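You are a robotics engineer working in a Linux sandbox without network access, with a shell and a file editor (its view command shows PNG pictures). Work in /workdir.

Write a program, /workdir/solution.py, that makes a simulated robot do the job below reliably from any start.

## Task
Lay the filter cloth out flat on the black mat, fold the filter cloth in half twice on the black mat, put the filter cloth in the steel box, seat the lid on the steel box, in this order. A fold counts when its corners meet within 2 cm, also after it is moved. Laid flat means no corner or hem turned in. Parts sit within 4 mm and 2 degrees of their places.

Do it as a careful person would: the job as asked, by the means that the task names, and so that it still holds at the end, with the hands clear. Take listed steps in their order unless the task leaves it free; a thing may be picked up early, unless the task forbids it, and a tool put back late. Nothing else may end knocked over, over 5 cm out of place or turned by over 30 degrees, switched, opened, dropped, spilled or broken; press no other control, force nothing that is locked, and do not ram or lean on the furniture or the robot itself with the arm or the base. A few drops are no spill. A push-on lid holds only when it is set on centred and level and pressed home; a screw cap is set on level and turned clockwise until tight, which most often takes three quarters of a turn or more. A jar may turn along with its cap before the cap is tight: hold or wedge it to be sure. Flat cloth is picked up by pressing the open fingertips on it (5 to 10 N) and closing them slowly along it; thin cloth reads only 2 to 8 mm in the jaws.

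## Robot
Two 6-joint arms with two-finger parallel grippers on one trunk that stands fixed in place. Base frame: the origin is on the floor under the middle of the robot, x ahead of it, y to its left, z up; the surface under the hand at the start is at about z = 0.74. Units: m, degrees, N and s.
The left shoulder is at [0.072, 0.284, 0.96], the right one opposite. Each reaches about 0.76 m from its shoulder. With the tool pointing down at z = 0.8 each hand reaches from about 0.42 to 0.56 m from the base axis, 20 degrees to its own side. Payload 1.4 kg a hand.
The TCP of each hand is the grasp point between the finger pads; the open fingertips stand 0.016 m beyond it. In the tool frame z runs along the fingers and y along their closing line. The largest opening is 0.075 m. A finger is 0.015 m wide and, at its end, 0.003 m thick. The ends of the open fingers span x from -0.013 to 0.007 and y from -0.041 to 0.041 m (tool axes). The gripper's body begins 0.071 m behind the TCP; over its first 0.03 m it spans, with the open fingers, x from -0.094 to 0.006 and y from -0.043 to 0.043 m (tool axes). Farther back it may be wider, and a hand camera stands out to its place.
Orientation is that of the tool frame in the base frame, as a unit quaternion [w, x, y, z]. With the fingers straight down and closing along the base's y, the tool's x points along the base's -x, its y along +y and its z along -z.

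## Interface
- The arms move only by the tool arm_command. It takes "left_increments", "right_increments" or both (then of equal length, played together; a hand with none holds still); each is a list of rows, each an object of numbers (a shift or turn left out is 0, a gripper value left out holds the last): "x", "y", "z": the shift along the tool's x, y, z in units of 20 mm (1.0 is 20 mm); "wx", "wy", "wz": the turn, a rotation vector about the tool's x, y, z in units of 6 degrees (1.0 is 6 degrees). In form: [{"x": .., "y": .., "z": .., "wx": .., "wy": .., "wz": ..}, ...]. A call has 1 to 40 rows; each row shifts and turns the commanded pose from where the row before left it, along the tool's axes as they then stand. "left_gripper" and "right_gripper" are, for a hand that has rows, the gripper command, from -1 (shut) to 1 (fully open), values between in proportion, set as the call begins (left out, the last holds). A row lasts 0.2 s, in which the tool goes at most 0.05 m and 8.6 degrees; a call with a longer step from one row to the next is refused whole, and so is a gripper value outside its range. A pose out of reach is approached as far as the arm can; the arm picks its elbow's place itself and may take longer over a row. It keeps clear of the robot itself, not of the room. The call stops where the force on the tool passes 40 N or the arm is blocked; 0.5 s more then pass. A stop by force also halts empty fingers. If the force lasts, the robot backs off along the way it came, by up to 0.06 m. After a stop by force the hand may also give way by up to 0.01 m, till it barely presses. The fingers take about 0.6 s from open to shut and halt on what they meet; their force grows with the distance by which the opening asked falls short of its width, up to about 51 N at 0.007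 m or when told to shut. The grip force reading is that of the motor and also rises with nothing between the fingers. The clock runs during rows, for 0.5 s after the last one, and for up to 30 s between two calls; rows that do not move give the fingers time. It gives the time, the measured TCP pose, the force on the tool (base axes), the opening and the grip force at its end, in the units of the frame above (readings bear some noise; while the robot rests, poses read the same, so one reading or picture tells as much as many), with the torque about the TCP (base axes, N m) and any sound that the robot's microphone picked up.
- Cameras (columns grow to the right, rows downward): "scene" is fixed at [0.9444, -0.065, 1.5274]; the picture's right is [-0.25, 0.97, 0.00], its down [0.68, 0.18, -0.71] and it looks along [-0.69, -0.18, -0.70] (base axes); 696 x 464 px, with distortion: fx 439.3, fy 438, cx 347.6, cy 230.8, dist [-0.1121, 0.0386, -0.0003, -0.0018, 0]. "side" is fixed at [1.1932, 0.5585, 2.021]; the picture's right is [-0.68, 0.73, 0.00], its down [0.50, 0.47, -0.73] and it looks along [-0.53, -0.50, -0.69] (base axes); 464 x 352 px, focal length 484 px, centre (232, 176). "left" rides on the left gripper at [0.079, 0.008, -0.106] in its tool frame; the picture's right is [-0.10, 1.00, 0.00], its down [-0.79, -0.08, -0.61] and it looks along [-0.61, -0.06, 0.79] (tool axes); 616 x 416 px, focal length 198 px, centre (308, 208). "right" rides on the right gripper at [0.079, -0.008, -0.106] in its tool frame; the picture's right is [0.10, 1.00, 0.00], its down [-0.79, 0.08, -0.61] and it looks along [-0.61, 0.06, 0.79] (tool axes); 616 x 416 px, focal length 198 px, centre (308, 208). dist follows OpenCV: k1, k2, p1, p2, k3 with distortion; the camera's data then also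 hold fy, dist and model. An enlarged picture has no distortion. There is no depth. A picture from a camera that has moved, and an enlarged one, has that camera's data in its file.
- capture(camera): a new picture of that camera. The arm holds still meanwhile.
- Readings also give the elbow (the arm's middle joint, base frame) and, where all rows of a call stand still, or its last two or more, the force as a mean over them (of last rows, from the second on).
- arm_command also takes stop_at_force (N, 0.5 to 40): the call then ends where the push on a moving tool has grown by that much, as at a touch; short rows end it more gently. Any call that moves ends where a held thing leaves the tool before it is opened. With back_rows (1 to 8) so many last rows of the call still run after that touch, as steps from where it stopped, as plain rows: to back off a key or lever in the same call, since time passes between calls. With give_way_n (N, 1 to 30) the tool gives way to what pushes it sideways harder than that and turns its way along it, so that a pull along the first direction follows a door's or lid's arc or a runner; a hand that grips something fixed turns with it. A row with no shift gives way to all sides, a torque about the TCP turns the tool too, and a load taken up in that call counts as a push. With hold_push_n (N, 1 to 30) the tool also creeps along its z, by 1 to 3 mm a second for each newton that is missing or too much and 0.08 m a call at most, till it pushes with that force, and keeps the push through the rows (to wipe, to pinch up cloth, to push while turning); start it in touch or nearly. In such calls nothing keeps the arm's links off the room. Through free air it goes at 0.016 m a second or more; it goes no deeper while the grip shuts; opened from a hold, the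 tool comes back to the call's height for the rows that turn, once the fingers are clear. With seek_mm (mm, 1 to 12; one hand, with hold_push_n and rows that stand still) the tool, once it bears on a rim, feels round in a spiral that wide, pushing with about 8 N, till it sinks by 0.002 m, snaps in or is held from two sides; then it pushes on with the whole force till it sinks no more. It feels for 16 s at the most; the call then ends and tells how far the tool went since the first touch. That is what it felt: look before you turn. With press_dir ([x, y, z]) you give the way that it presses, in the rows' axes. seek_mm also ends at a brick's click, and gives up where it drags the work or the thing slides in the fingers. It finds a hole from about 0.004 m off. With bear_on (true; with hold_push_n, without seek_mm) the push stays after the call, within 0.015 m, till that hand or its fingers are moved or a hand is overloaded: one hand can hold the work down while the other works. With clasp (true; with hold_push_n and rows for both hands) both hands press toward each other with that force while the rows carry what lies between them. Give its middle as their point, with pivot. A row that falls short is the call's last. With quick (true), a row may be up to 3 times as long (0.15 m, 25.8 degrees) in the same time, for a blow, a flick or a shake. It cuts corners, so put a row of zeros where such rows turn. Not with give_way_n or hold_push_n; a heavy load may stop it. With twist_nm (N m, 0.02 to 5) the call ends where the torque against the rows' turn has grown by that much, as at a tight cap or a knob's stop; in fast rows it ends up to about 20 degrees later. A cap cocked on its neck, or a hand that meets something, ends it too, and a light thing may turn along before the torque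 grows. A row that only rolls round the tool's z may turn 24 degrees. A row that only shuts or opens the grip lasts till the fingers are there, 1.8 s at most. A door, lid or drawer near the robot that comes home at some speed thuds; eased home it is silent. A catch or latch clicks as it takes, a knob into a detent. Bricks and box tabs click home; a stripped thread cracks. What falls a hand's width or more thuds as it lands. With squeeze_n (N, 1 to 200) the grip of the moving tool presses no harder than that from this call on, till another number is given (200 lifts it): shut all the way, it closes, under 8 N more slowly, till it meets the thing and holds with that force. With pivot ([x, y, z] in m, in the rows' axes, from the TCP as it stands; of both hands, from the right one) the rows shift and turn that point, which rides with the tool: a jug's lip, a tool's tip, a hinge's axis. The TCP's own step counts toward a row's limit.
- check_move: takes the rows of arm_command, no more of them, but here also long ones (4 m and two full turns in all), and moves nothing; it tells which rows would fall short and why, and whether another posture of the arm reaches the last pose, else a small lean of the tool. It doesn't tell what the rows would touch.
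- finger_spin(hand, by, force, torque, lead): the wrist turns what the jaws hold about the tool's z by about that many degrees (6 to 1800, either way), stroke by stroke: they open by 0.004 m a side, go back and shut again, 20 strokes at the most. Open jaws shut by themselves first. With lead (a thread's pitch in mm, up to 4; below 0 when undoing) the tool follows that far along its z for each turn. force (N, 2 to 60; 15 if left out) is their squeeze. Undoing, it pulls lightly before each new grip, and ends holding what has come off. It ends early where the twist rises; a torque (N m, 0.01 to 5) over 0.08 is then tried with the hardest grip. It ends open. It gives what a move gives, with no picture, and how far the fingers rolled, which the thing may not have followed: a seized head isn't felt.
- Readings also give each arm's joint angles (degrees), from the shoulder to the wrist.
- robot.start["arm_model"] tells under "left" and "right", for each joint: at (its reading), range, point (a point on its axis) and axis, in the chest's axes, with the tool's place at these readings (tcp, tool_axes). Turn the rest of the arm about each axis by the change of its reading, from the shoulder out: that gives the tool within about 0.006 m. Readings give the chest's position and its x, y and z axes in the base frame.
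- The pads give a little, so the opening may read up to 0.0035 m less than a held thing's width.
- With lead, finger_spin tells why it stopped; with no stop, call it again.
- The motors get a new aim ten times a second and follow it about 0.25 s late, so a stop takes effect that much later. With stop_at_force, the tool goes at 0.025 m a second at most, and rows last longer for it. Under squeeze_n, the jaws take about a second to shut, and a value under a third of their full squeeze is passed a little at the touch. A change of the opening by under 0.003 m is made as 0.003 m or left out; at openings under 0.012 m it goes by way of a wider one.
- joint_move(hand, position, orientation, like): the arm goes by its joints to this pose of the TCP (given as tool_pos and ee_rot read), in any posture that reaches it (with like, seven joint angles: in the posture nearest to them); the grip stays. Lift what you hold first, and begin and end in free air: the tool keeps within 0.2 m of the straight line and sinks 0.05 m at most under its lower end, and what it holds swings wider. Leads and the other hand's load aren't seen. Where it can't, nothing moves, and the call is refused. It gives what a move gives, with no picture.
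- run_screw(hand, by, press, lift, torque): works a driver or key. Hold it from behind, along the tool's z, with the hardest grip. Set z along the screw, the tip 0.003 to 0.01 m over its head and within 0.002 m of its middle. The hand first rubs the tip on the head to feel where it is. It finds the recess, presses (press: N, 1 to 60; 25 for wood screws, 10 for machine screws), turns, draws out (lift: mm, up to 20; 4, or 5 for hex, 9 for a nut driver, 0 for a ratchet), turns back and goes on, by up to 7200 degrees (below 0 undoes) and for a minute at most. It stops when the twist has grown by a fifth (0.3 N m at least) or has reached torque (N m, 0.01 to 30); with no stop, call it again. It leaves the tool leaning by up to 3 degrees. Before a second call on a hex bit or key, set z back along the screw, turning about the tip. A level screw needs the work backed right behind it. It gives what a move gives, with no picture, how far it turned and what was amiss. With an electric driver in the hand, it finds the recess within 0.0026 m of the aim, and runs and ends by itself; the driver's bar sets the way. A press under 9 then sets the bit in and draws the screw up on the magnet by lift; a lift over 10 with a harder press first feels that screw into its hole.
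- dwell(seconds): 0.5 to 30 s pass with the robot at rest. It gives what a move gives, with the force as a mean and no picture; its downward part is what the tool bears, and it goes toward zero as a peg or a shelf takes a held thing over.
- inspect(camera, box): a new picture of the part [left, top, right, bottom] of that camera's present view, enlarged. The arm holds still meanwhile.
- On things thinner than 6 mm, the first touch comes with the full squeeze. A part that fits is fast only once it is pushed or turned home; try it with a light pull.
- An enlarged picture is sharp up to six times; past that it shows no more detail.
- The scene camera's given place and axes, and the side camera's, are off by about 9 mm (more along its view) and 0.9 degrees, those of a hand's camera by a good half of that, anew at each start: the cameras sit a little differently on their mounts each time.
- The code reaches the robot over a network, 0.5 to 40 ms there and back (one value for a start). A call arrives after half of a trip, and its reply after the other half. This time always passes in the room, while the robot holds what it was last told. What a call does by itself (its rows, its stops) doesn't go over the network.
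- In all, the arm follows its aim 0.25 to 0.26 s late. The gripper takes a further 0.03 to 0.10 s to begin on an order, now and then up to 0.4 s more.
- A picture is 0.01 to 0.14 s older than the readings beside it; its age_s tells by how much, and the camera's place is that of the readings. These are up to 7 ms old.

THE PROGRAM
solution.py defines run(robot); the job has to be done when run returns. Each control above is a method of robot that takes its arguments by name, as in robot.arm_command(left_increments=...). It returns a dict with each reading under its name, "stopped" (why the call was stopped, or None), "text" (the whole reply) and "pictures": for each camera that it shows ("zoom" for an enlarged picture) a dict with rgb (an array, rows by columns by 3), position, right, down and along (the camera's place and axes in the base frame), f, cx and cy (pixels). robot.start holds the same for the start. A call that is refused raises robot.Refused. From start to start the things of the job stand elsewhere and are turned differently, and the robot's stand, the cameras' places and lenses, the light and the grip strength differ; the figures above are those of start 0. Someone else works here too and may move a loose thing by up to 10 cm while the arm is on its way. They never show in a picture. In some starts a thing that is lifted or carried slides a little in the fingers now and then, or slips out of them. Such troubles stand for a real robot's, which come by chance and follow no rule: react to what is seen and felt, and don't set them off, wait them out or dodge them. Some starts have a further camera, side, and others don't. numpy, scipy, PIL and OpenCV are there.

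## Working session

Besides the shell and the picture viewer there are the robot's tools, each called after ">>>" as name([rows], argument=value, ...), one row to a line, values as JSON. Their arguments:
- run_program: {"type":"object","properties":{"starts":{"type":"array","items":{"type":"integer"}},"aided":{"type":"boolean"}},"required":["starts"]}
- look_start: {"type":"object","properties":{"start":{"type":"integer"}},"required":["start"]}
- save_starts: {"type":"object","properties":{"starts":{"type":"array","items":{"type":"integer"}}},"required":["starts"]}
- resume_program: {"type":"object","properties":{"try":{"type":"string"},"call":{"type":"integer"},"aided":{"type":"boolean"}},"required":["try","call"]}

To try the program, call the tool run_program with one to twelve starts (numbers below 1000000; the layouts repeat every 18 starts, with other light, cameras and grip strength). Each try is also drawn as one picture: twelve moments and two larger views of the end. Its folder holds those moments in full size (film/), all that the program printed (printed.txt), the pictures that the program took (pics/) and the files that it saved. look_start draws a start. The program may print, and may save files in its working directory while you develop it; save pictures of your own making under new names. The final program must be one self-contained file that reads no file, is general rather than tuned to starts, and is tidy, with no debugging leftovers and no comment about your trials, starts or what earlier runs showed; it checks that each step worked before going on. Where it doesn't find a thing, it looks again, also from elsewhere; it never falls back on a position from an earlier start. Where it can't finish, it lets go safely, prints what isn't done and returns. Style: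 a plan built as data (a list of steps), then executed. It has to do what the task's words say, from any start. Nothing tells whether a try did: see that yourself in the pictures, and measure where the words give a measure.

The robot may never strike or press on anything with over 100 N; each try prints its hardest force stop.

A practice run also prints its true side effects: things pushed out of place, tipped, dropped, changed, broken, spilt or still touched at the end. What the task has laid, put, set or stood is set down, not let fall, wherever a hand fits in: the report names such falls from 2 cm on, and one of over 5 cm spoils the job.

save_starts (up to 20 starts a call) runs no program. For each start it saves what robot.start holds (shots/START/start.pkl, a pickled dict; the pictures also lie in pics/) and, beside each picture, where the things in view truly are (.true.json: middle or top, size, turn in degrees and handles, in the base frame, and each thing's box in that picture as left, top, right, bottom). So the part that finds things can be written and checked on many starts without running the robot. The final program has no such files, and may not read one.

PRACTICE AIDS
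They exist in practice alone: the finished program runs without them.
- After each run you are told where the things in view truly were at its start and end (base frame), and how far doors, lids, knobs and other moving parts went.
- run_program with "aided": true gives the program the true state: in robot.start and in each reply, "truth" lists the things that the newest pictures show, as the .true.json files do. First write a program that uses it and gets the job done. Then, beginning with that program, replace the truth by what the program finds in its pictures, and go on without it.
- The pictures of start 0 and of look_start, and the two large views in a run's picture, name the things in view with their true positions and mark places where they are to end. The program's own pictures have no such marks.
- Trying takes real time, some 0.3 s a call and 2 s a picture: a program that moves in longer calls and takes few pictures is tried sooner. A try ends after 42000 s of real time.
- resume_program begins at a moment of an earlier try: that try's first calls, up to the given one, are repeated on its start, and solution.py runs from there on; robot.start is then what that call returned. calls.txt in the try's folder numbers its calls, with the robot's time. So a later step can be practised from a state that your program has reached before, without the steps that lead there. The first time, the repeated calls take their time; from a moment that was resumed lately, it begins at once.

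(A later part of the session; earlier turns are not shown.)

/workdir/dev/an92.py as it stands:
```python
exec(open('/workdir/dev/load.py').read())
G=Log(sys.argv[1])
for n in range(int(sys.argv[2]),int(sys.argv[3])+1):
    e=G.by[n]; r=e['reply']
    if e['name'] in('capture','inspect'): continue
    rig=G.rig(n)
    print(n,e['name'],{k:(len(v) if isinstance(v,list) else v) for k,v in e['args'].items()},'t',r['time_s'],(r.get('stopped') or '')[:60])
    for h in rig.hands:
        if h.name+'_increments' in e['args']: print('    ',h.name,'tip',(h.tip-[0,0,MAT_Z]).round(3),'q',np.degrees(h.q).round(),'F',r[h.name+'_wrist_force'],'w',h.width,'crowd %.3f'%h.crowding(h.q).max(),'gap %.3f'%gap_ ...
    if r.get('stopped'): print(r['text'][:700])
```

View /workdir/dev/t.png

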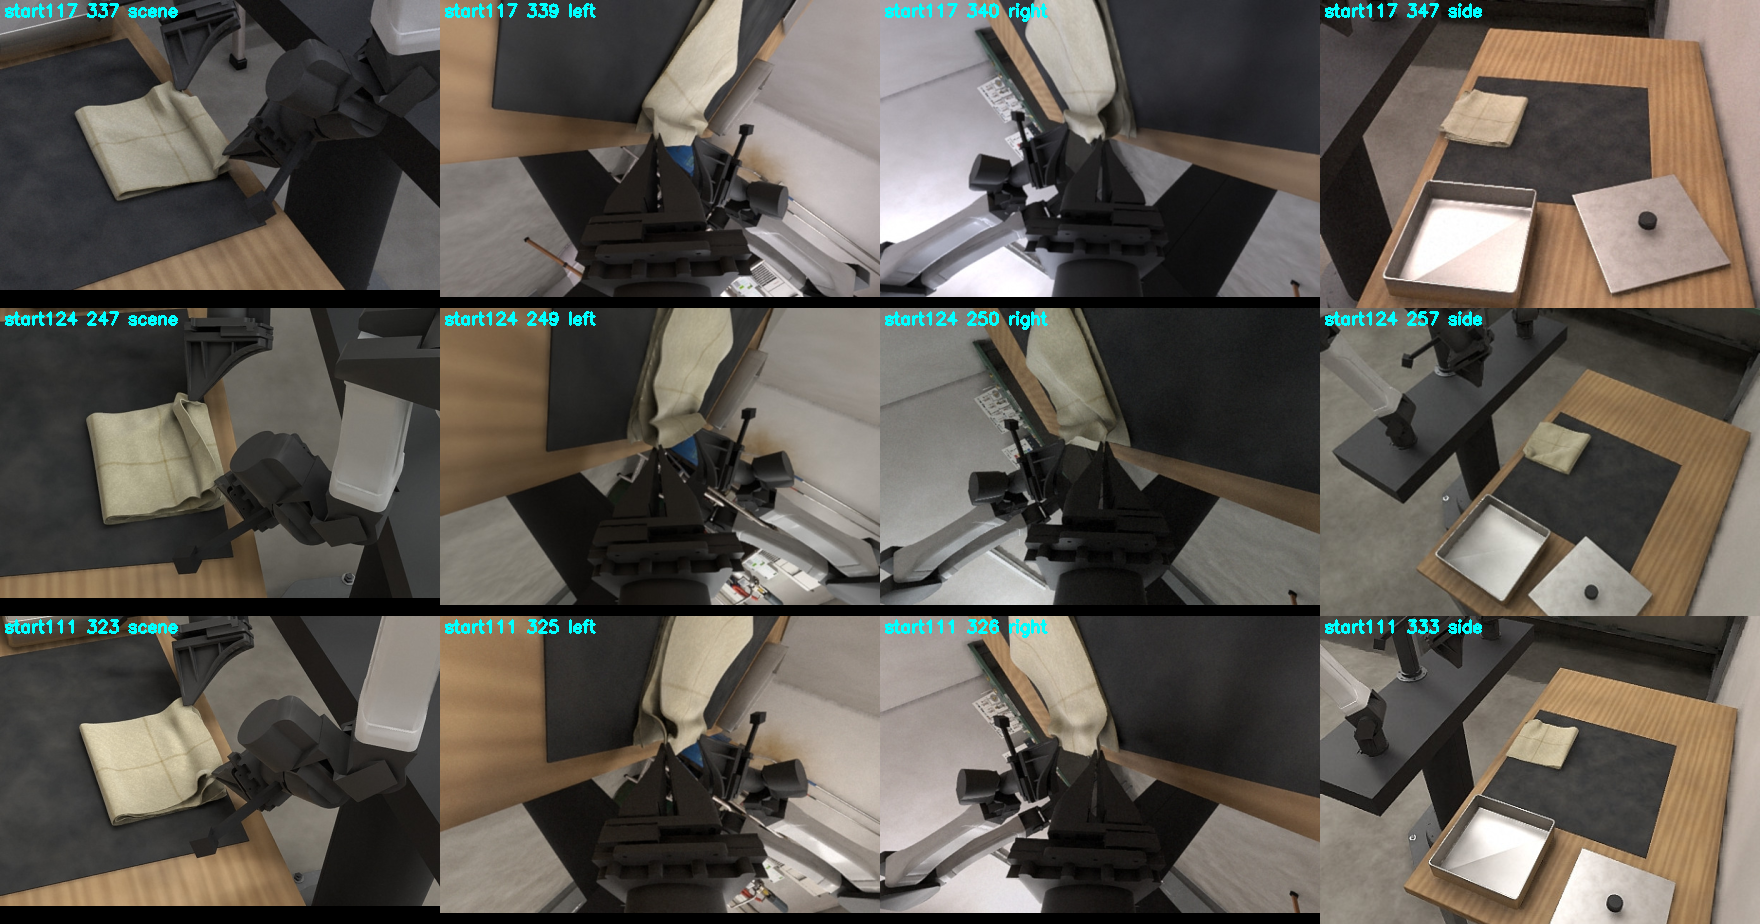

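```bash
cd /workdir && grep -E "####|== area|TIP|taut|mended|PRINT|!!|swept" runs/038_start110/notes.txt | sed -E 's/ D \[.*//; s/TIP [0-9]+ 4 \[[^]]*\] \[[^]]*\]/TIP/' | cut -c1-150 | sed -n '16,130p'
```

```text
[119 152s]   swept w19 lag -1 z-2.3 w23 lag 2 z4.9
[125 162s] taut 0.299 flips [np.True_, np.True_] [-67, -44]
[137 178s] == area 0.1047 open 1.000 top 0.758 [[101, -165, 1], [122, 159, 1], [-201, 176, 1], [-207, -128, 16]]
[141 178s]    TIP own 2 in 3.7 z 1.0 blunt 5.4 [1, 2, 1, 2]
[145 178s]    TIP own 1 in 0.8 z 1.0 blunt 3.0 [1, 2, 1, 1]
[149 178s]    TIP own 0 in -0.5 z 1.0 blunt 1.3 [0, 0, 0, 0]
[153 178s]    TIP own 3 in 17.8 z 16.0 blunt 12.5 [7, 15, 12, -1]
[153 178s] #### lay its corners flat 1
[161 196s]   swept w19 lag 4 z-1.7
[165 201s]    mended r w19 z20 pinch 24 tool [[4, 1, -23]]
[174 209s] == area 0.1049 open 1.000 top 0.755 [[95, -169, 1], [119, 156, 1], [-201, 176, 1], [-222, -139, 13]]
[174 209s] #### spread the cloth out 5
[187 226s]   swept w23 lag 1 z4.8 w15 lag 0 z1.4
[193 234s] taut 0.296 flips [np.True_, np.True_] [4, 5]
[205 248s] == area 0.1047 open 1.000 top 0.753 [[-207, -120, 11], [-179, 178, 9], [122, 188, 4], [115, -133, 1]]
[209 248s]    TIP own 1 in 29.8 z 9.0 blunt 15.9 [15, 14, 15, 14]
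[213 248s]    TIP own 2 in 2.6 z 4.0 blunt 5.5 [0, 1, 2, 2]
[217 248s]    TIP own 3 in 0.0 z 1.0 blunt 1.7 [7, 3, 1, 2]
[221 248s]    TIP own 0 in -1.7 z 11.0 blunt 4.9 [-2, 2, 5, -1]
[221 248s] #### lay its corners flat 2
[229 265s]   swept w19 lag 6 z-1.0
[233 270s]    mended l w19 z20 pinch 22 tool [[2, -1, -6]]
[242 276s] == area 0.1041 open 1.000 top 0.752 [[-208, -122, 10], [-197, 184, 8], [111, 196, 4], [111, -126, 1]]
[246 276s]    TIP own 1 in 18.5 z 8.0 blunt 12.5 [15, 12, 9, 14]
[250 276s]    TIP own 2 in 2.4 z 4.0 blunt 4.6 [1, 0, 1, 2]
[254 276s]    TIP own 3 in 0.9 z 1.0 blunt 2.1 [7, 3, 1, 3]
[258 276s]    TIP own 0 in 0.9 z 10.0 blunt 8.8 [-2, 2, 5, -2]
[258 276s] #### lay its corners flat 3
[266 293s]   swept w19 lag 4 z-1.1
[270 298s]    mended l w19 z19 pinch 24 tool [[4, -1, -8]]
[279 305s] == area 0.1043 open 0.990 top 0.752 [[-208, -124, 10], [-209, 183, 8], [98, 205, 4], [110, -117, 1]]
[283 305s]    TIP own 1 in 19.7 z 8.0 blunt 15.3 [16, 12, 9, 15]
[287 305s]    TIP own 2 in 2.7 z 4.0 blunt 5.8 [1, 1, 2, 2]
[291 305s]    TIP own 3 in 0.1 z 1.0 blunt 1.8 [7, 3, 1, 3]
[295 305s]    TIP own 0 in 2.4 z 10.0 blunt 9.5 [-2, 2, 5, -1]
[295 305s] #### lay its corners flat 4
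[305 322s]   swept w19 lag 3 z2.8 w23 lag 1 z2.7
[311 329s] taut 0.296 flips [np.True_, np.True_] [-3, -2]
[315 341s] !! left hand out of reach, approached as far as the arm can: row 1 (row 1: the arm can't take that pose from this posture; short by 0
[324 348s] == area 0.1049 open 1.000 top 0.755 [[101, -158, 1], [111, 151, 1], [-198, 187, 1], [-206, -118, 13]]
[328 348s]    TIP own 2 in -1.6 z 1.0 blunt 0.0 [1, 1, 2, 1]
[332 348s]    TIP own 1 in 18.9 z 1.0 blunt 12.6 [14, 15, 13, 10]
[336 348s]    TIP own 0 in -1.9 z 1.0 blunt 0.0 [2, 0, -1, 3]
[340 348s]    TIP own 3 in 24.9 z 13.0 blunt 17.4 [4, 16, 18, -1]
[340 348s] #### lay its corners flat 5
[348 364s]   swept w19 lag 4 z-1.8
[352 370s]    mended r w19 z18 pinch 24 tool [[2, -1, -21]]
[361 378s] == area 0.1041 open 0.990 top 0.755 [[90, -165, 1], [106, 146, 1], [-201, 183, 1], [-225, -132, 13]]
[361 378s] #### spread the cloth out 6
[374 396s]   swept w23 lag 2 z6.5 w19 lag 3 z1.6
[380 403s] taut 0.293 flips [np.True_, np.True_] [6, 5]
[384 414s] !! left hand out of reach, approached as far as the arm can: row 1 (row 1: the arm can't take that pose from this posture; short by 0
[393 421s] == area 0.1033 open 0.980 top 0.754 [[-205, -132, 2], [-199, 167, 12], [99, 214, 1], [117, -109, 1]]
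[393 421s] #### spread the cloth out 7
[403 434s]   swept w0 lag 0 z3.2 w23 lag 0 z3.0
[417 449s]   swept w19 lag 2 z3.3
[422 457s] taut 0.294 flips [np.True_, np.True_] [-3, 1]
[426 467s] !! left hand out of reach, approached as far as the arm can: row 1 (row 1: the arm can't take that pose from this posture; short by 0
[435 474s] == area 0.1045 open 1.000 top 0.755 [[104, -140, 1], [104, 178, 1], [-219, 184, 1], [-205, -116, 13]]
[439 474s]    TIP own 2 in -0.1 z 1.0 blunt 2.2 [1, 3, 9, 2]
[443 474s]    TIP own 1 in 0.7 z 1.0 blunt 3.6 [5, 8, 6, 2]
[447 474s]    TIP own 0 in -0.2 z 1.0 blunt 1.6 [1, 0, 1, 0]
[451 474s]    TIP own 3 in 25.0 z 13.0 blunt 17.9 [3, 15, 19, -1]
[451 474s] #### lay its corners flat 6
[459 490s]   swept w19 lag 6 z-2.2
[463 494s]    mended r w19 z15 pinch 22 tool [[-1, -1, -5]]
[472 502s] == area 0.1045 open 0.990 top 0.751 [[92, -147, 1], [100, 173, 1], [-223, 181, 0], [-219, -123, 9]]
[472 502s] #### spread the cloth out 8
[485 520s]   swept w23 lag 2 z3.9 w19 lag 4 z1.2
[491 527s] taut 0.297 flips [np.True_, np.True_] [3, 1]
[495 536s] !! left hand out of reach, approached as far as the arm can: row 1 (row 1: the arm can't take that pose from this posture; short by 0
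[504 543s] == area 0.1044 open 1.000 top 0.751 [[-218, -123, 4], [-183, 179, 9], [128, 177, 2], [105, -141, 1]]
[508 543s]    TIP own 1 in 24.4 z 9.0 blunt 17.6 [17, 4, 2, 17]
[512 543s]    TIP own 2 in -0.9 z 2.0 blunt 1.5 [2, 2, 1, 2]
[516 543s]    TIP own 3 in 1.3 z 1.0 blunt 3.2 [4, 8, 0, 6]
[520 543s]    TIP own 0 in -0.1 z 4.0 blunt 5.4 [0, 1, 3, 1]
```

```bash
cd /workdir && cut -c1-230 runs/038_start114/notes.txt; python3 dev/an92.py 038_start114 27 40 | cut -c1-170
```

```text
[12 14s] #### find the box and the lid 1
[19 17s] knob [952, 952, 938, 933, 718, 625, 625]
[19 17s] box score 3.465
[26 24s] == area 0.0268 open 0.290 top 0.803 [[-18, 334, 1], [-19, 203, 1], [-54, 132, 1], [-167, 325, -1]] D [79, 131, 149, 192, 205, 224]
[26 24s] #### make room for the cloth 1
[26 24s] knob tilt 22
[32 30s]    before grip | true-box [288.  56.] -14.0d z-43.0 tilt 1 | thought [0.5 0.4] 0.3d z0.3 sl[-0.4  0.1] | seen [0.3 0.2] 0.2d z0.5 sl[-0.3  0.2]
[37 37s] PRINT make room for the cloth: the lid is not in the hand
[47 45s] == area 0.0269 open 0.290 top 0.803 [[-18, 334, 1], [-19, 203, 1], [-54, 132, 1], [-167, 325, -1]] D [79, 131, 149, 192, 205, 224]
[47 45s] knob [769, 745, 713, 684, 649, 625, 625]
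[47 45s]    THINGS lid [-55. 154.] 12.0d z3.0 sl[0. 0.] 0.000 box [-0.1 -2.9] 0.2d z0.0 sl[-0.  0.]
[47 45s] #### make room for the cloth 2
[47 45s] knob tilt 24
[53 59s] PRINT make room for the cloth: the lid is not in the hand
[63 67s] == area 0.0268 open 0.290 top 0.803 [[-18, 334, 1], [-19, 203, 1], [-54, 132, 1], [-167, 325, -1]] D [79, 131, 149, 192, 205, 224]
[63 67s] knob [766, 744, 712, 685, 649, 625, 625]
[63 67s]    THINGS lid [-55. 154.] 12.0d z3.3 sl[0. 0.] 0.000 box [-0.  -3.1] 0.2d z0.0 sl[-0.  0.]
[63 67s] #### make room for the cloth 3
[63 67s] knob tilt 24
[67 79s] PRINT make room for the cloth: the lid is not in the hand
[77 87s] == area 0.0267 open 0.290 top 0.803 [[-18, 334, 1], [-19, 203, 1], [-54, 132, 1], [-167, 325, -1]] D [79, 131, 149, 192, 205, 224]
[77 87s] knob [768, 743, 711, 688, 648, 625, 625]
[77 87s]    THINGS lid [-55. 154.] 12.0d z3.2 sl[0. 0.] 0.000 box [-0.1 -3.2] 0.2d z0.1 sl[-0.  0.]
[77 87s] #### make room for the cloth 4
[77 87s] knob tilt 24
[82 100s] PRINT make room for the cloth: the lid is not in the hand
[92 108s] == area 0.0268 open 0.290 top 0.803 [[-18, 334, 1], [-19, 203, 1], [-54, 132, 1], [-167, 325, -1]] D [79, 131, 149, 192, 205, 224]
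[92 108s] knob [766, 746, 714, 683, 650, 625, 625]
[92 108s]    THINGS lid [-55. 154.] 12.0d z3.4 sl[0. 0.] 0.000 box [-0.  -2.8] 0.2d z0.1 sl[0. 0.]
[92 108s] LEFT UNDONE ['make room for the cloth', 'spread the cloth out', 'lay its corners flat', 'turn the cloth the right way', 'fold the cloth in half', 'fold the cloth in half again', 'put the cloth in the box', 'seat the lid 
27 arm_command {'right_gripper': 0.7333333333333334, 'left_increments': 17, 'right_increments': 17} t 29.7 
     left tip [-0.189  0.094  0.329] q [-49. -31. 107.  58.   3.   3.] F [2.1, -1.4, 4.2] w 0.075 crowd 0.000 gap 0.330
     right tip [ 0.173 -0.264  0.092] q [ 7. 53. 57. 45. -1.  0.] F [-9.0, -1.2, -0.1] w 0.0651 crowd 0.000 gap 0.330
33 arm_command {'right_increments': 8} t 32.4 
     right tip [ 0.194 -0.257  0.018] q [ 8. 63. 57. 34. -0.  1.] F [-11.4, -1.3, 1.2] w 0.0651 crowd 0.000 gap 0.339
34 arm_command {'right_increments': 2} t 33.3 
     right tip [ 0.199 -0.26   0.017] q [ 7. 64. 55. 35. -0.  0.] F [-4.6, -1.5, 1.1] w 0.0651 crowd 0.000 gap 0.342
35 arm_command {'right_increments': 2} t 34.2 
     right tip [ 0.192 -0.258  0.013] q [ 8. 64. 56. 36. -1.  0.] F [9.2, 0.9, -0.2] w 0.0651 crowd 0.000 gap 0.340
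36 arm_command {'right_gripper': -1.0, 'squeeze_n': 200, 'right_increments': 4} t 36.4 
     right tip [ 0.189 -0.256  0.013] q [ 8. 63. 56. 36. -0.  1.] F [7.8, 1.1, -2.1] w 0.0 crowd 0.000 gap 0.339
37 arm_command {'right_increments': 2} t 37.3 
     right tip [ 0.188 -0.257  0.013] q [ 8. 63. 56. 36. -1.  1.] F [-1.3, 0.6, -2.2] w 0.0 crowd 0.000 gap 0.338
38 arm_command {'right_increments': 2} t 38.2 
     right tip [ 0.188 -0.257  0.014] q [ 8. 63. 56. 36. -1.  1.] F [-1.3, 0.1, -3.1] w 0.0 crowd 0.000 gap 0.338
39 arm_command {'right_gripper': 0.6000000000000001, 'right_increments': 3} t 39.7 
     right tip [ 0.188 -0.259  0.015] q [ 8. 63. 56. 37. -1.  1.] F [-2.8, -0.5, -2.2] w 0.0598 crowd 0.000 gap 0.339
40 arm_command {'right_increments': 5} t 41.3 
     right tip [ 0.174 -0.26   0.069] q [ 8. 56. 57. 43. -1.  1.] F [10.4, 1.2, -0.9] w 0.0598 crowd 0.000 gap 0.330
```

```bash
cd /workdir && wc -l src/* && ls runs | tail -15 && cat dev/x24.py | head -120
```

```text
   150 src/a_geometry.py
   173 src/b_pictures.py
   167 src/c_survey.py
   376 src/d_motion.py
    53 src/e_setup.py
   169 src/f_cloth_vision.py
   167 src/f_steel_vision.py
   332 src/g_cloth_hands.py
   457 src/h_cloth_steps.py
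    43 src/i_box.py
   226 src/j_lid.py
   104 src/y_job.py
    11 src/z_run.py
  2428 total
037_start95
037_start97
037_start98
038_start110
038_start111
038_start112
038_start113
038_start114
038_start115
038_start117
038_start119
038_start120
038_start122
038_start124
038_start125
def stage_left(s,off):
    n=SPY[0].n; C=corners_now(); t=s.hand.tip-[0,0,MAT_Z]; k=np.argsort(norm(C-t,axis=1))[:s.layers]
    missed=bool((C[k][:,2]<.025).any()); note('   LEFT',f'pic{n} share {off:.2f} missed {missed} tool',(C[k]-t)@s.hand.pose()[1],'z',C[k][:,2])
def stage_tip(job,corner,missing):
    n=SPY[0].n; C=corners_now(); k=norm(C[:,:2]-corner.xy,axis=1).argmin(); d=(C[k,:2]-corner.xy)@corner.inward
    note('   TIP',n-3,4,corner.xy,corner.inward,'own',int(k),f'in {d*1e3:.1f} z {C[k,2]*1e3:.1f} blunt {corner.blunt*1e3:.1f}',np.array(missing))
    LAST['C']=C
LAST={}
def stage_limpness(job):
    C=LAST['C']; return .001 if (-C[:,0]+C[:,1]).argmax()%2 else -.001
def stage_drag():
    d=(.008,.014)[int(SPY[0].t*1000)%2]; note('   DRAG',d); return d
def stage_snap(tag,hand):
    snap(SPY[0].rig,tag.replace(' ','_'),hand.tip*[1,1,0]+[0,0,MAT_Z],.2)
def stage_stroke(s):
    SPY[0].rig.glance(s.hand); C=corners_now(); note('  snap prestroke',f'pic{SPY[0].n}',C,'at',s.xy,f'tilt {np.degrees(s.tilt):.0f}')
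def experiment(spy,rig,resumed):
    global TIME_LIMIT
    TIME_LIMIT=520; learn_arms(rig)
    note('LEFT UNDONE',[s.name for s in execute(Job(rig),PLAN)])
```

```bash
cd /workdir && cat src/h_cloth_steps*
```

```text
# ---------------------------------------------------------------- spreading

LAYING = ((0.3, 0.295, 85, -35), (0.2, 0.19, 70, -5), (0.11, 0.09, 45, 20), (0.05, 0.035, 20, 40), (0, 0.014, 0, 50))
STRAIGHTENING = ((0.008, 0.035, 20), (0.045, 0.075, 40), (0.09, 0.085, 40), (0.045, 0.072, 40), (0.01, 0.036, 40),
                 (0, 0.022, 40))
MOST_MENDS = 2
SHOVELLING = ((0.03, 0.04, -30), (0.03, 0.004, -30), (-0.03, 0.004, -30), (-0.04, 0.03, -30))


class Site:
    """Where the cloth is to lie: its middle, and the way that leads from its near hem to its far one."""

    def __init__(self, middle, ahead):
        self.middle, self.ahead, self.left = np.array(middle), direction(ahead), left_of(direction(ahead))

    def xy(self, ahead, left=0.0):
        return self.middle + ahead * self.ahead + left * self.left


def choose_site(rig):
    between = (rig.left.foot + rig.right.foot)[:2] / 2
    near, rightmost = (between[0] + 0.245, 0.012) if between[0] > -0.45 else (-0.205, 0.025)
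    return Site((near + CLOTH_SIDE / 2, np.clip(between[1], rightmost, 0.03)), 0.0)


class Hold:
    """A corner in the jaws, and how the hand must turn to lay the cloth ahead of it on the site."""

    def __init__(self, scoop, toward, site):
        self.scoop, self.hand, self.hem = scoop, scoop.hand, scoop.hem(toward)
        self.yaw = heading(toward) - self.hem + wrap(heading(-side_of(self.hand) * site.left) - heading(toward))
        self.flips = direction(heading(scoop.bisector) + self.yaw) @ site.ahead < 0

    def joints(self, tip, share, steep, bend, guess):
        """For the cloth turned so far to the site, falling away ahead so steeply and bent so at the fingertips."""
        over, bend = (np.pi - steep, -bend) if self.flips else (steep, bend)
        yaw = share * self.yaw
        return self.hand.reach(tip, self.scoop.carrying(self.hem, yaw, over, bend), guess,
                               np.r_[direction(self.hem + yaw), 0])

    def strain(self, site):
        """How far the wrist would fall short of keeping the hem untwisted."""
        lying = self.scoop.facing + self.yaw - self.flips * side_of(self.hand) * np.pi / 2
        hanging = lying + side_of(self.hand) * np.pi / 4
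        rolls = [facing - self.hand.outward(site.xy(ahead, side_of(self.hand) * 0.14))
                 for facing, ahead in ((hanging, 0.2), (lying, -0.15))]
        return sum((max(abs(roll) - rad(112), 0) / rad(60)) ** 2 for roll in rolls)


def best_pair(job, corners, limit):
    """The cheapest scoops of two corners, by the left hand and the right, that keep the arms apart."""
    def cost(hold):
        return hold.scoop.cost + min(hold.strain(job.site), 2.5) + 2 * (nearly_open and not hold.flips)

    nearly_open = job.cloth.area > 0.7 * CLOTH_SIDE ** 2
    choices = [[(cost(Hold(s, other.xy - corner.xy, job.site)), s) for s in scoop_options(hand, corner)]
               for hand, corner, other in zip(job.rig.hands, corners, corners[::-1])]
    pairs = sorted(((a + b, s, t) for a, s in choices[0] for b, t in choices[1]), key=lambda pair: pair[0])
    return next(((cost, [s, t]) for cost, s, t in pairs if cost < limit and gap_between(s.balls, t.balls) > 0.03),
                (np.inf, None))


def shunning(corner, shunned):
    return sum(cost for xy, cost in shunned if norm(corner.xy - xy) < 0.03)


def choose_hem(job):
    """Scoops for the two pointed places of the outline that most likely span a whole hem."""
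    def corner_cost(corner):
        return min(corner.doubt, 12) / 4 + min(corner.blunt / 0.012, 1) + shunning(corner, job.shunned)

    outline = job.cloth
    pairs = [(corner_cost(a) + corner_cost(b) + abs(norm(a.xy - b.xy) - CLOTH_SIDE + 0.01) / 0.04
              + min(outline.bulge(a.xy, b.xy) / 0.03, 2), a, b)
             for a, b in permutations(outline.corners, 2)
             if norm(a.xy - b.xy) > 0.18 and unit(a.xy - b.xy) @ job.site.left > -0.35]
    best = (np.inf, None)
    for cost, *corners in sorted(pairs, key=lambda pair: pair[0]):
        extra, scoops = best_pair(job, corners, 2 * (best[0] - cost)) if cost < best[0] else (0, None)
        if scoops:
            best = (cost + extra / 2, scoops)
    note('hem cost', float(best[0]))
    return best[1]


def choose_corner(rig, outline, shunned):
    """A scoop, by the left hand if it can, of the place of the outline that is most likely a corner."""
    options = [(min(corner.doubt, 30) / 3 + scoop.cost + 4 * (hand is rig.right) + 2 * shunning(corner, shunned), scoop)
               for corner in outline.corners for hand in rig.hands for scoop in scoop_options(hand, corner)[:1]]
    return [min(options, key=lambda option: option[0])[1]] if options else None


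def trail_out(rig, site, hand):
    """Hang the cloth by one corner and trail it over the mat, which brings its other corners out."""
    side = side_of(hand)
    start, end = site.xy(0.14, 0.02 - 0.17 * side), site.xy(-0.11, 0.03 + 0.16 * side)
    facing = hand.outward(site.middle)
    rise = [upright(hand, at((hand.tip[:2] + start) / 2, 0.28)), upright(hand, at(start, 0.46), facing)]
    fall = [upright(hand, at(start + share * (end - start), height), facing)
            for share, height in ((0.14, 0.39), (0.8, 0.09), (1, 0.012))]
    if rig.line({hand: rise}, speed=0.25) and rig.line({hand: fall}, speed=0.18):
        let_go(rig, [hand], 0.03)


def hang_and_lay(rig, site, scoops):
    """Lift the cloth by two places, draw it taut, and lay it out toward the robot; how the hands hold it."""
    left, right = rig.hands
    holds = [Hold(s, t.xy - s.xy, site) for s, t in (scoops, scoops[::-1])]
    middle, across = (left.tip + right.tip)[:2] / 2, (left.tip - right.tip)[:2]
    swing, span = wrap(heading(site.left) - heading(across)), norm(across)
    front = max(0.01 - CLOTH_SIDE / 2, 0.033 - MAT_HALF[0] - site.middle @ site.ahead)
    top = site.xy(front + 0.34)

    def lead(stops, **options):
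        routes = {hand: [hand.q] for hand in rig.hands}
        for xy, width, height, share, steep, bend in stops:
            way = direction(heading(across) + share * swing)
            for hold in holds:
                tip = at(xy + side_of(hold.hand) * width / 2 * way, height)
                routes[hold.hand].append(hold.joints(tip, share, steep(hold), bend(hold), routes[hold.hand][-1]))
        if not rig.line({hand: route[1:] for hand, route in routes.items()}, **options):
            raise Failed('a corner was lost on the way')

    def rising(share):
        return (lambda hold: np.pi / 2 * (2 - share if hold.flips else share),
                lambda hold: (1 - share) * np.pi / 2 * (-1 if hold.flips else 1) - share * rad(45))

    def fixed(steep, bend):
        return lambda hold: rad(steep), lambda hold: rad(bend)

    lead([(middle + share ** 2 * (top - middle), max(0.96 * span, share * 0.2), 0.02 + 0.32 * share ** 0.7, share,
           *rising(share ** 0.6)) for share in (0.1, 0.25, 0.5, 0.75, 1)], speed=0.22)
    for _ in range(8):
        span = norm(left.tip - right.tip)
        lead([(top, span + 0.03, 0.34, 1, *rising(1))], speed=0.05)
        if norm(left.tip - right.tip) < span + 0.018:
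            break
    span = norm(left.tip - right.tip)
    note('taut', float(span), 'flips', [h.flips for h in holds], [round(np.degrees(h.yaw)) for h in holds])
    aside = np.array([max(-0.13 - site.xy(front)[0], 0.02), 0.035]) * (span > CLOTH_SIDE + 0.035)
    lead([(site.xy(front + ahead) + aside * (1 - ahead / 0.3), span + 0.008, height, 1, *fixed(steep, bend))
          for ahead, height, steep, bend in LAYING], speed=0.16)
    stage('laid', scoops)
    return holds


def flaw(outline, site):
    """How far the outline is from the whole square lying on the mat; under 1, no hem is turned in."""
    if outline.area < 0.8 * CLOTH_SIDE ** 2:
        return np.inf
    quad = outline.quad(site.ahead)
    sides = [(a.xy, b.xy, 0.028 + 1.3 * max(a.blunt, b.blunt)) for a, b in zip(quad, quad[1:] + quad[:1])]
    note('quad', 'sides', np.array([norm(a - b) for a, b, _ in sides]), 'bulge', np.array([outline.bulge(*side) for side in sides]), 'blunt', np.array([c.blunt for c in quad]), 'angle', [round(np.degrees(c.angle)) for c in quad])
    return max([(1 - outline.area / CLOTH_SIDE ** 2) / 0.04]
               + [max(c.blunt / 0.042, (np.abs(c.xy) - MAT_HALF).max() / 0.015) for c in quad]
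               + [max((CLOTH_SIDE - norm(a - b)) / 0.016, outline.bulge(a, b, skip) / 0.012) for a, b, skip in sides])


def missing_tip(job, corner):
    """How much of the corner's tip is missing, judged by how wide it ends in enlarged pictures."""
    rig, spot, missing = job.rig, [at(corner.xy + 0.025 * corner.inward)], []
    for view in [rig.zoom(view, spot, 0.065) for view in job.views[:2]] + rig.fixed_views(spot, 0.065):
        points = cloth_outline([view]).points - corner.xy
        points = points[norm(points, axis=1) < 0.035]
        if len(points) > 30:
            depth, aside = points @ corner.inward, points @ left_of(corner.inward)
            missing.append(np.mean([np.ptp(aside[depth < depth.min() + cut]) / 2 - cut for cut in (0.002, 0.004, 0.006)]))
    stage_tip(job, corner, missing)
    return np.median(missing) if missing and corner.blunt < 0.016 else corner.blunt


def mends(job, corner):
    return sum(norm(corner.xy - xy) < 0.06 for xy in job.mended)


def turned_tips(job):
    """The corners of the open cloth whose tips stand up or are turned in, the near ones first."""
    if job.tips is None:
        quad = job.cloth.quad(job.site.ahead)
        missing = [missing_tip(job, corner) for corner in quad]
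        short = [max(part, corner.blunt - 0.005) for corner, part in zip(quad, missing)]
        tips = [corner.xy + part * corner.inward for corner, part in zip(quad, short)]
        job.limpness += np.clip(norm(tips[1] - tips[3]) - norm(tips[0] - tips[2]), -0.015, 0.015)
        note('  limpness', np.array([norm(tips[1] - tips[3]) - norm(tips[0] - tips[2]), job.limpness]))
        slack = 0.0003 * job.tries[flatten_tips]
        job.tips = [quad[k] for k in (0, 3, 1, 2)
                    if missing[k] > 0.0072 + slack or k in (0, 3) and not mends(job, quad[k]) and short[k] > 0.0052 + slack]
    return job.tips


def lies_open(job):
    return flaw(job.cloth, job.site) < min(0.8 + 0.05 * job.tries[spread_cloth], 1.3)


def lies_flat(job):
    return lies_open(job) and not turned_tips(job)


def lay_by(job, scoops):
    """Take the cloth by these two places and lay it out, noting which diagonal is limp; whether it could be taken."""
    rig, site = job.rig, job.site
    if not take(rig, scoops, 0.035):
        return False
    spot = scoops[0].xy - job.cloth.middle
    job.limpness *= -np.sign((spot @ site.ahead) * (spot @ site.left)) * (job.cloth.area > 0.9 * CLOTH_SIDE ** 2)
    doubled = [hold for hold in hang_and_lay(rig, site, scoops) if hold.hand.width > DOUBLED]
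    job.limpness += sum(0.008 * side_of(hold.hand) for hold in doubled)
    job.mended, job.shovelled = MOST_MENDS * [hold.hand.tip[:2] for hold in doubled if not hold.flips], False
    job.shunned = [(hand.tip[:2], 1.0) for hand in rig.hands]
    let_go(rig, rig.hands)
    return True


def spread_cloth(job):
    """One round of spreading: lay the cloth out by a hem or, where none shows, trail it out by a corner."""
    rig, site, outline = job.rig, job.site, job.cloth
    if not len(outline.points):
        raise Failed('the cloth is not in view')
    heap = outline.area < 0.035 and np.ptp(outline.points, axis=0).max() < 0.27 or outline.middle[1] > 0.2
    stuck = job.lays >= 3 and outline.area < 0.9 * CLOTH_SIDE ** 2
    scoops = not heap and not stuck and choose_hem(job) or choose_corner(rig, outline, job.shunned)
    if not scoops or job.misses >= 3:
        hand, job.shunned, job.lays, job.misses = pinch_anywhere(rig, outline), [], 0, 0
        return hand and trail_out(rig, site, hand)
    if len(scoops) == 2 and lay_by(job, scoops):
        job.lays, job.misses = job.lays + 1, 0
    elif len(scoops) == 1 and take(rig, scoops, 0.035):
        trail_out(rig, site, scoops[0].hand)
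        job.shunned, job.lays, job.misses = [], 0, 0
    else:
        job.shunned, job.misses = job.shunned + [(scoop.xy, 3.0) for scoop in scoops], job.misses + 1


def straighten_tip(job, corner):
    """Scoop up a tip that is turned up and in, let the cloth's weight bend it back, and lay it down again."""
    rig = job.rig
    options = [scoop for hand in rig.hands for scoop in scoop_options(hand, corner, kind=TipScoop)]
    scoop = min(options, key=lambda scoop: scoop.cost, default=None)
    job.mended.append(corner.xy)
    if not scoop or not take(rig, [scoop], 0.025):
        raise Failed('the tip cannot be taken')
    doubled = scoop.hand.width > DOUBLED
    rig.line({scoop.hand: scoop.lifting(STRAIGHTENING)}, speed=0.12)
    stage('mended', [scoop])
    let_go(rig, [scoop.hand])
    if doubled and not job.shovelled:
        job.shovelled = True
        stage_snap('before shovel', scoop.hand)
        rig.line({scoop.hand: scoop.lifting(SHOVELLING)}, speed=0.07, openings={scoop.hand: 0.0})


def turn_over(job):
    """Lay the open cloth out anew by its far corners."""
    scoops = best_pair(job, job.cloth.quad(job.site.ahead)[1:3], np.inf)[1] or choose_hem(job)
    if not scoops or not lay_by(job, scoops):
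        raise Failed('the cloth cannot be turned over')


def flatten_tips(job):
    """Straighten a near tip; one that is far or tucked under is got at by turning the cloth over."""
    for corner in turned_tips(job):
        near = (corner.xy - job.cloth.middle) @ job.site.ahead < 0
        if near and mends(job, corner) < MOST_MENDS:
            return straighten_tip(job, corner)
    return turn_over(job)


# ---------------------------------------------------------------- folding

End = namedtuple('End', 'xy inward')
HANG_HEIGHT = 0.178
SAGGING = np.array([1, 1.06])
TRAILING = ((0.235, 0.168, -5, 45), (0.195, 0.147, -5, 40), (0.14, 0.125, -5, 40), (0.08, 0.08, -5, 45),
            (0.025, 0.03, 0, 48), (0, 0.012, 0, 50))


def line_ends(job, along):
    """The two ends of the printed line that halves the cloth and runs about that way, the one behind first."""
    middle, _, angle = cv2.minAreaRect(np.float32(job.cloth.points))
    along = direction(heading(along) + wrap(rad(angle) - heading(along), np.pi / 2))
    half = np.ptp(job.cloth.points @ along) / 2
    places = [printed_line(job.views, middle - half * way, way, (0.02, 0.06), LAYER, 0.025) for way in (along, -along)]
    if any(xy is None for xy in places):
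        raise Failed('the line to fold on does not show')
    along = unit(places[1] - places[0])
    return [End(job.cloth.crossing(xy, along), way) for xy, way in zip(places, (along, -along))]


def line_pinch(hand, end, ahead, tilt):
    """A pinch of this end of the line, the fingers pointing ahead by this tilt at least; or None."""
    options = scoop_options(hand, end, 1, (tilt,), (0,), LinePinch)
    return next((pinch for pinch in options if direction(pinch.facing) @ ahead > 0), None)


def lead_line(rig, grips, way, stops, speed):
    """Lead the pinches through stops that give each its place, its height and how far it points against the way."""
    routes = {grip.hand: [grip.hand.q] for grip in grips}
    for stop in stops:
        for grip, (xy, height, trailing) in zip(grips, stop):
            axes = tipped(way, rad(trailing)) @ about_z(wrap(heading(way) - heading(grip.inward), np.pi)) @ grip.axes
            routes[grip.hand].append(grip.hand.reach(at(xy, height), axes, routes[grip.hand][-1], np.r_[left_of(way), 0]))
    went = rig.line({hand: route[1:] for hand, route in routes.items()}, speed)
    if not went and len(stops) > 1 or min(hand.width for hand in routes) < HOLDING:
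        raise Failed('the cloth was lost on the way')


def folding_place(job):
    """Where the middle of the cloth is to lie once folded: ahead between the arms, and clear of the box."""
    site, between = job.site, (job.rig.left.foot + job.rig.right.foot)[:2] / 2
    clear = np.clip(0.333 - (between - job.box.middle) @ site.left, 0, 0.05)
    return site.xy(-0.003, (between - site.middle) @ site.left + clear)


def line_grips(job):
    """For each side that the cloth can be laid down toward: its cost, that side, and the near and the far pinch."""
    rig, ahead, place = job.rig, job.site.ahead, folding_place(job)
    near_end, far_end = line_ends(job, ahead)
    plans = []
    for hand in rig.hands:
        grips = [line_pinch(rig.other(hand), near_end, ahead, 6), line_pinch(hand, far_end, ahead, 36)]
        cost = norm(far_end.xy - hand.foot[:2]) + 2 * norm(place - hand.foot[:2]) - 10 * limp_side(job, side_of(hand))
        plans += [(cost, side_of(hand), grips)] if all(grips) else []
    return sorted(plans, key=lambda plan: plan[0])


def limp_side(job, side):
    """Whether the near corner on this side lies on the limp diagonal, whose tips are the easier to get under."""
    return side * job.limpness >= 0


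def lies_ready(job):
    """Whether the cloth lies flat, and so that the first fold can bring a limp corner lowest."""
    if not lies_flat(job):
        return False
    with suppress(Failed):
        return job.tries[turn_over] >= 2 or any(limp_side(job, side) for _, side, _ in line_grips(job))
    return True


def draw_even(rig, hand, place):
    """Draw the top layer toward the fold here, as it comes to lie too far out where the fingers stood upright."""
    for stroke in scoop_options(hand, place, 2, (0,), (0,), Stroke)[:1]:
        rig.travel({hand: stroke.pose(0.04)})
        stage_stroke(stroke)
        touch_down(rig, [stroke])
        stroke.draw(rig, 0.013)


def fold_once(job):
    """Lift the cloth by its middle line, so that both halves hang from it, and lay them down on one side."""
    rig, ahead, plans = job.rig, job.site.ahead, line_grips(job)
    if not plans:
        raise Failed('the line is out of reach')
    _, side, (near, far) = plans[0]
    grips, way, job.hem_side, job.setbacks = [near, far], side * job.site.left, -side, 0
    note('  limp', np.array([job.limpness, stage_limpness(job)]), 'hem', job.hem_side, 'plans', len(plans))
    if not take(rig, [far], 0.015):
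        raise Failed('the line cannot be taken')
    lead_line(rig, [far], way, [[(far.pinch, 0.02, 40)]], 0.1)
    if not take(rig, [near], 0.015):
        raise Failed('the line cannot be taken')
    start = np.array([near.pinch, far.pinch])
    end = folding_place(job) + CLOTH_SIDE / 4 * way
    halves = np.outer([-0.5, 0.5], ahead)
    top = end - TRAILING[0][0] * way + norm(start[1] - start[0]) * halves
    lead_line(rig, grips, way, [zip(start + share * (top - start), rise * HANG_HEIGHT * SAGGING, (-12, 42))
                                for share, rise in ((0.05, 0.4), (0.25, 0.8), (0.5, 1), (0.9, 1))], 0.16)
    lead_line(rig, grips, way, [zip(top + 0.02 * halves, TRAILING[0][1] * SAGGING, TRAILING[0][2:])], 0.05)
    span = (far.hand.tip - near.hand.tip)[:2] @ ahead + 0.004
    note('  span', np.array([norm(start[1] - start[0]), span]))
    stage('hanging', grips, 0.17)
    lead_line(rig, grips, way, [zip(end - back * way + span * halves, height * SAGGING, trailing)
                                for back, height, *trailing in TRAILING[1:]], 0.12)
    stage('laid', grips, 0.17)
    spot = near.hand.tip[:2] + 0.02 * ahead - 0.045 * way
    let_go(rig, rig.hands)
    draw_even(rig, near.hand, End(spot, unit(way - 0.15 * ahead)))


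FOLD_ARC = ((0.03, 0.09), (0.11, 0.22), (0.3, 0.35), (0.5, 0.39), (0.68, 0.33), (0.83, 0.2), (0.95, 0.06), (1, 0))


def fold_route(scoop, other, end, arc=FOLD_ARC):
    """Joint angles that carry a scooped corner over to this place, and how badly the arm manages that."""
    hand, hem = scoop.hand, scoop.hem(other.xy - scoop.xy)
    along = direction(hem)
    start = scoop.pinch - 0.004 * scoop.inward
    route, strain = [scoop.q], 0.0
    for share, rise in arc:
        tip = at(start + share * (end - start), 0.015 + rise * norm(end - start))
        over = np.pi - 2 * np.arctan2(rise, share)
        relief = turn([0, scoop.tilt * (0.35 * np.sin(over) + 0.3 * over / np.pi), 0])
        axes = scoop.carrying(hem, 0, over, np.pi / 2 - over * 135 / 180) @ relief
        route.append(hand.reach(tip, axes, route[-1], np.r_[along, 0]))
        place, actual = hand.pose(route[-1])
        strain = max(strain, norm(place - tip) / 0.002 + norm((axes.T - actual.T) @ np.r_[along, 0]) / 0.3)
    return route[1:], strain + norm(turn_vector(axes.T @ actual)) / rad(30)


def plan_fold(rig, corners, goals):
    """The cost and the scoops, by the left hand and the right, that best carry the corners onto the goals."""
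    choices = []
    for hand, corner, other, goal in zip(rig.hands, corners, corners[::-1], goals):
        choices.append([])
        for scoop in scoop_options(hand, corner, 2, (0, 24), (0,)):
            route, strain = fold_route(scoop, other, goal, FOLD_ARC[1::2])
            stops = np.array([scoop.pose(HOVER), scoop.q] + route)
            between = interp1d(range(len(stops)), stops, axis=0)(np.linspace(0, len(stops) - 1, 2 * len(stops) - 1))
            choices[-1].append((scoop.cost + strain, scoop, [hand.balls(q) for q in between]))
    plans = [(a + b + max(0.03 - min(map(gap_between, left_balls, right_balls)), 0) / 0.005, [s, t])
             for a, s, left_balls in choices[0] for b, t, right_balls in choices[1]]
    return min(plans, key=lambda plan: plan[0], default=(np.inf, None))


def fold_again(job):
    """Scoop up the two far corners and carry them over onto the near ones."""
    rig = job.rig
    near_left, far_left, far_right, near_right = job.cloth.quad(job.site.ahead)
    goals = [corner.xy + 0.012 * job.site.ahead - side * (0.01 if side == job.hem_side else 0.006) * job.site.left
             for corner, side in ((near_left, 1), (near_right, -1))]
    cost, scoops = plan_fold(rig, (far_left, far_right), goals)
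    note('fold plan', float(cost), *goals)
    if not scoops:
        raise Failed('the corners are out of reach')
    loose = scoops[job.hem_side < 0]
    loose.thinnest = DOUBLED
    if not take(rig, scoops, 0.02):
        raise Failed('the corners cannot be taken')
    routes = {s.hand: fold_route(s, t, goal)[0] for s, t, goal in zip(scoops, scoops[::-1], goals)}
    lifted = rig.line({hand: route[:2] for hand, route in routes.items()}, speed=0.12)
    if not lifted or left_behind(rig, loose, 0.13):
        lay_back(rig, scoops)
        raise Spoilt('a layer was left behind')
    if not rig.line({hand: route[2:] for hand, route in routes.items()}, speed=0.12):
        raise Spoilt('a corner was lost on the way')
    rig.settle(rig.hands)
    stage_fold('end', scoops)
    let_go(rig, rig.hands)


def has_shape(outline, short, long):
    """Whether the outline fills a rectangle with these sides; a flap that is off makes it wider or leaves it gaps."""
    if not len(outline.points):
        return False
    sides = sorted(cv2.minAreaRect(np.float32(outline.points))[1])
    note('shape', np.array(sides), 'fill', outline.area / (short * long))
    return sides[0] < short + 0.012 and sides[1] < 1.04 * long + 0.009 and outline.area > 0.84 * short * long


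def folded_once(job):
    return job.setbacks < 3 and has_shape(job.cloth, CLOTH_SIDE / 2, CLOTH_SIDE)


def folded_twice(job):
    return job.setbacks < 3 and has_shape(job.cloth, CLOTH_SIDE / 2, CLOTH_SIDE / 2)
```

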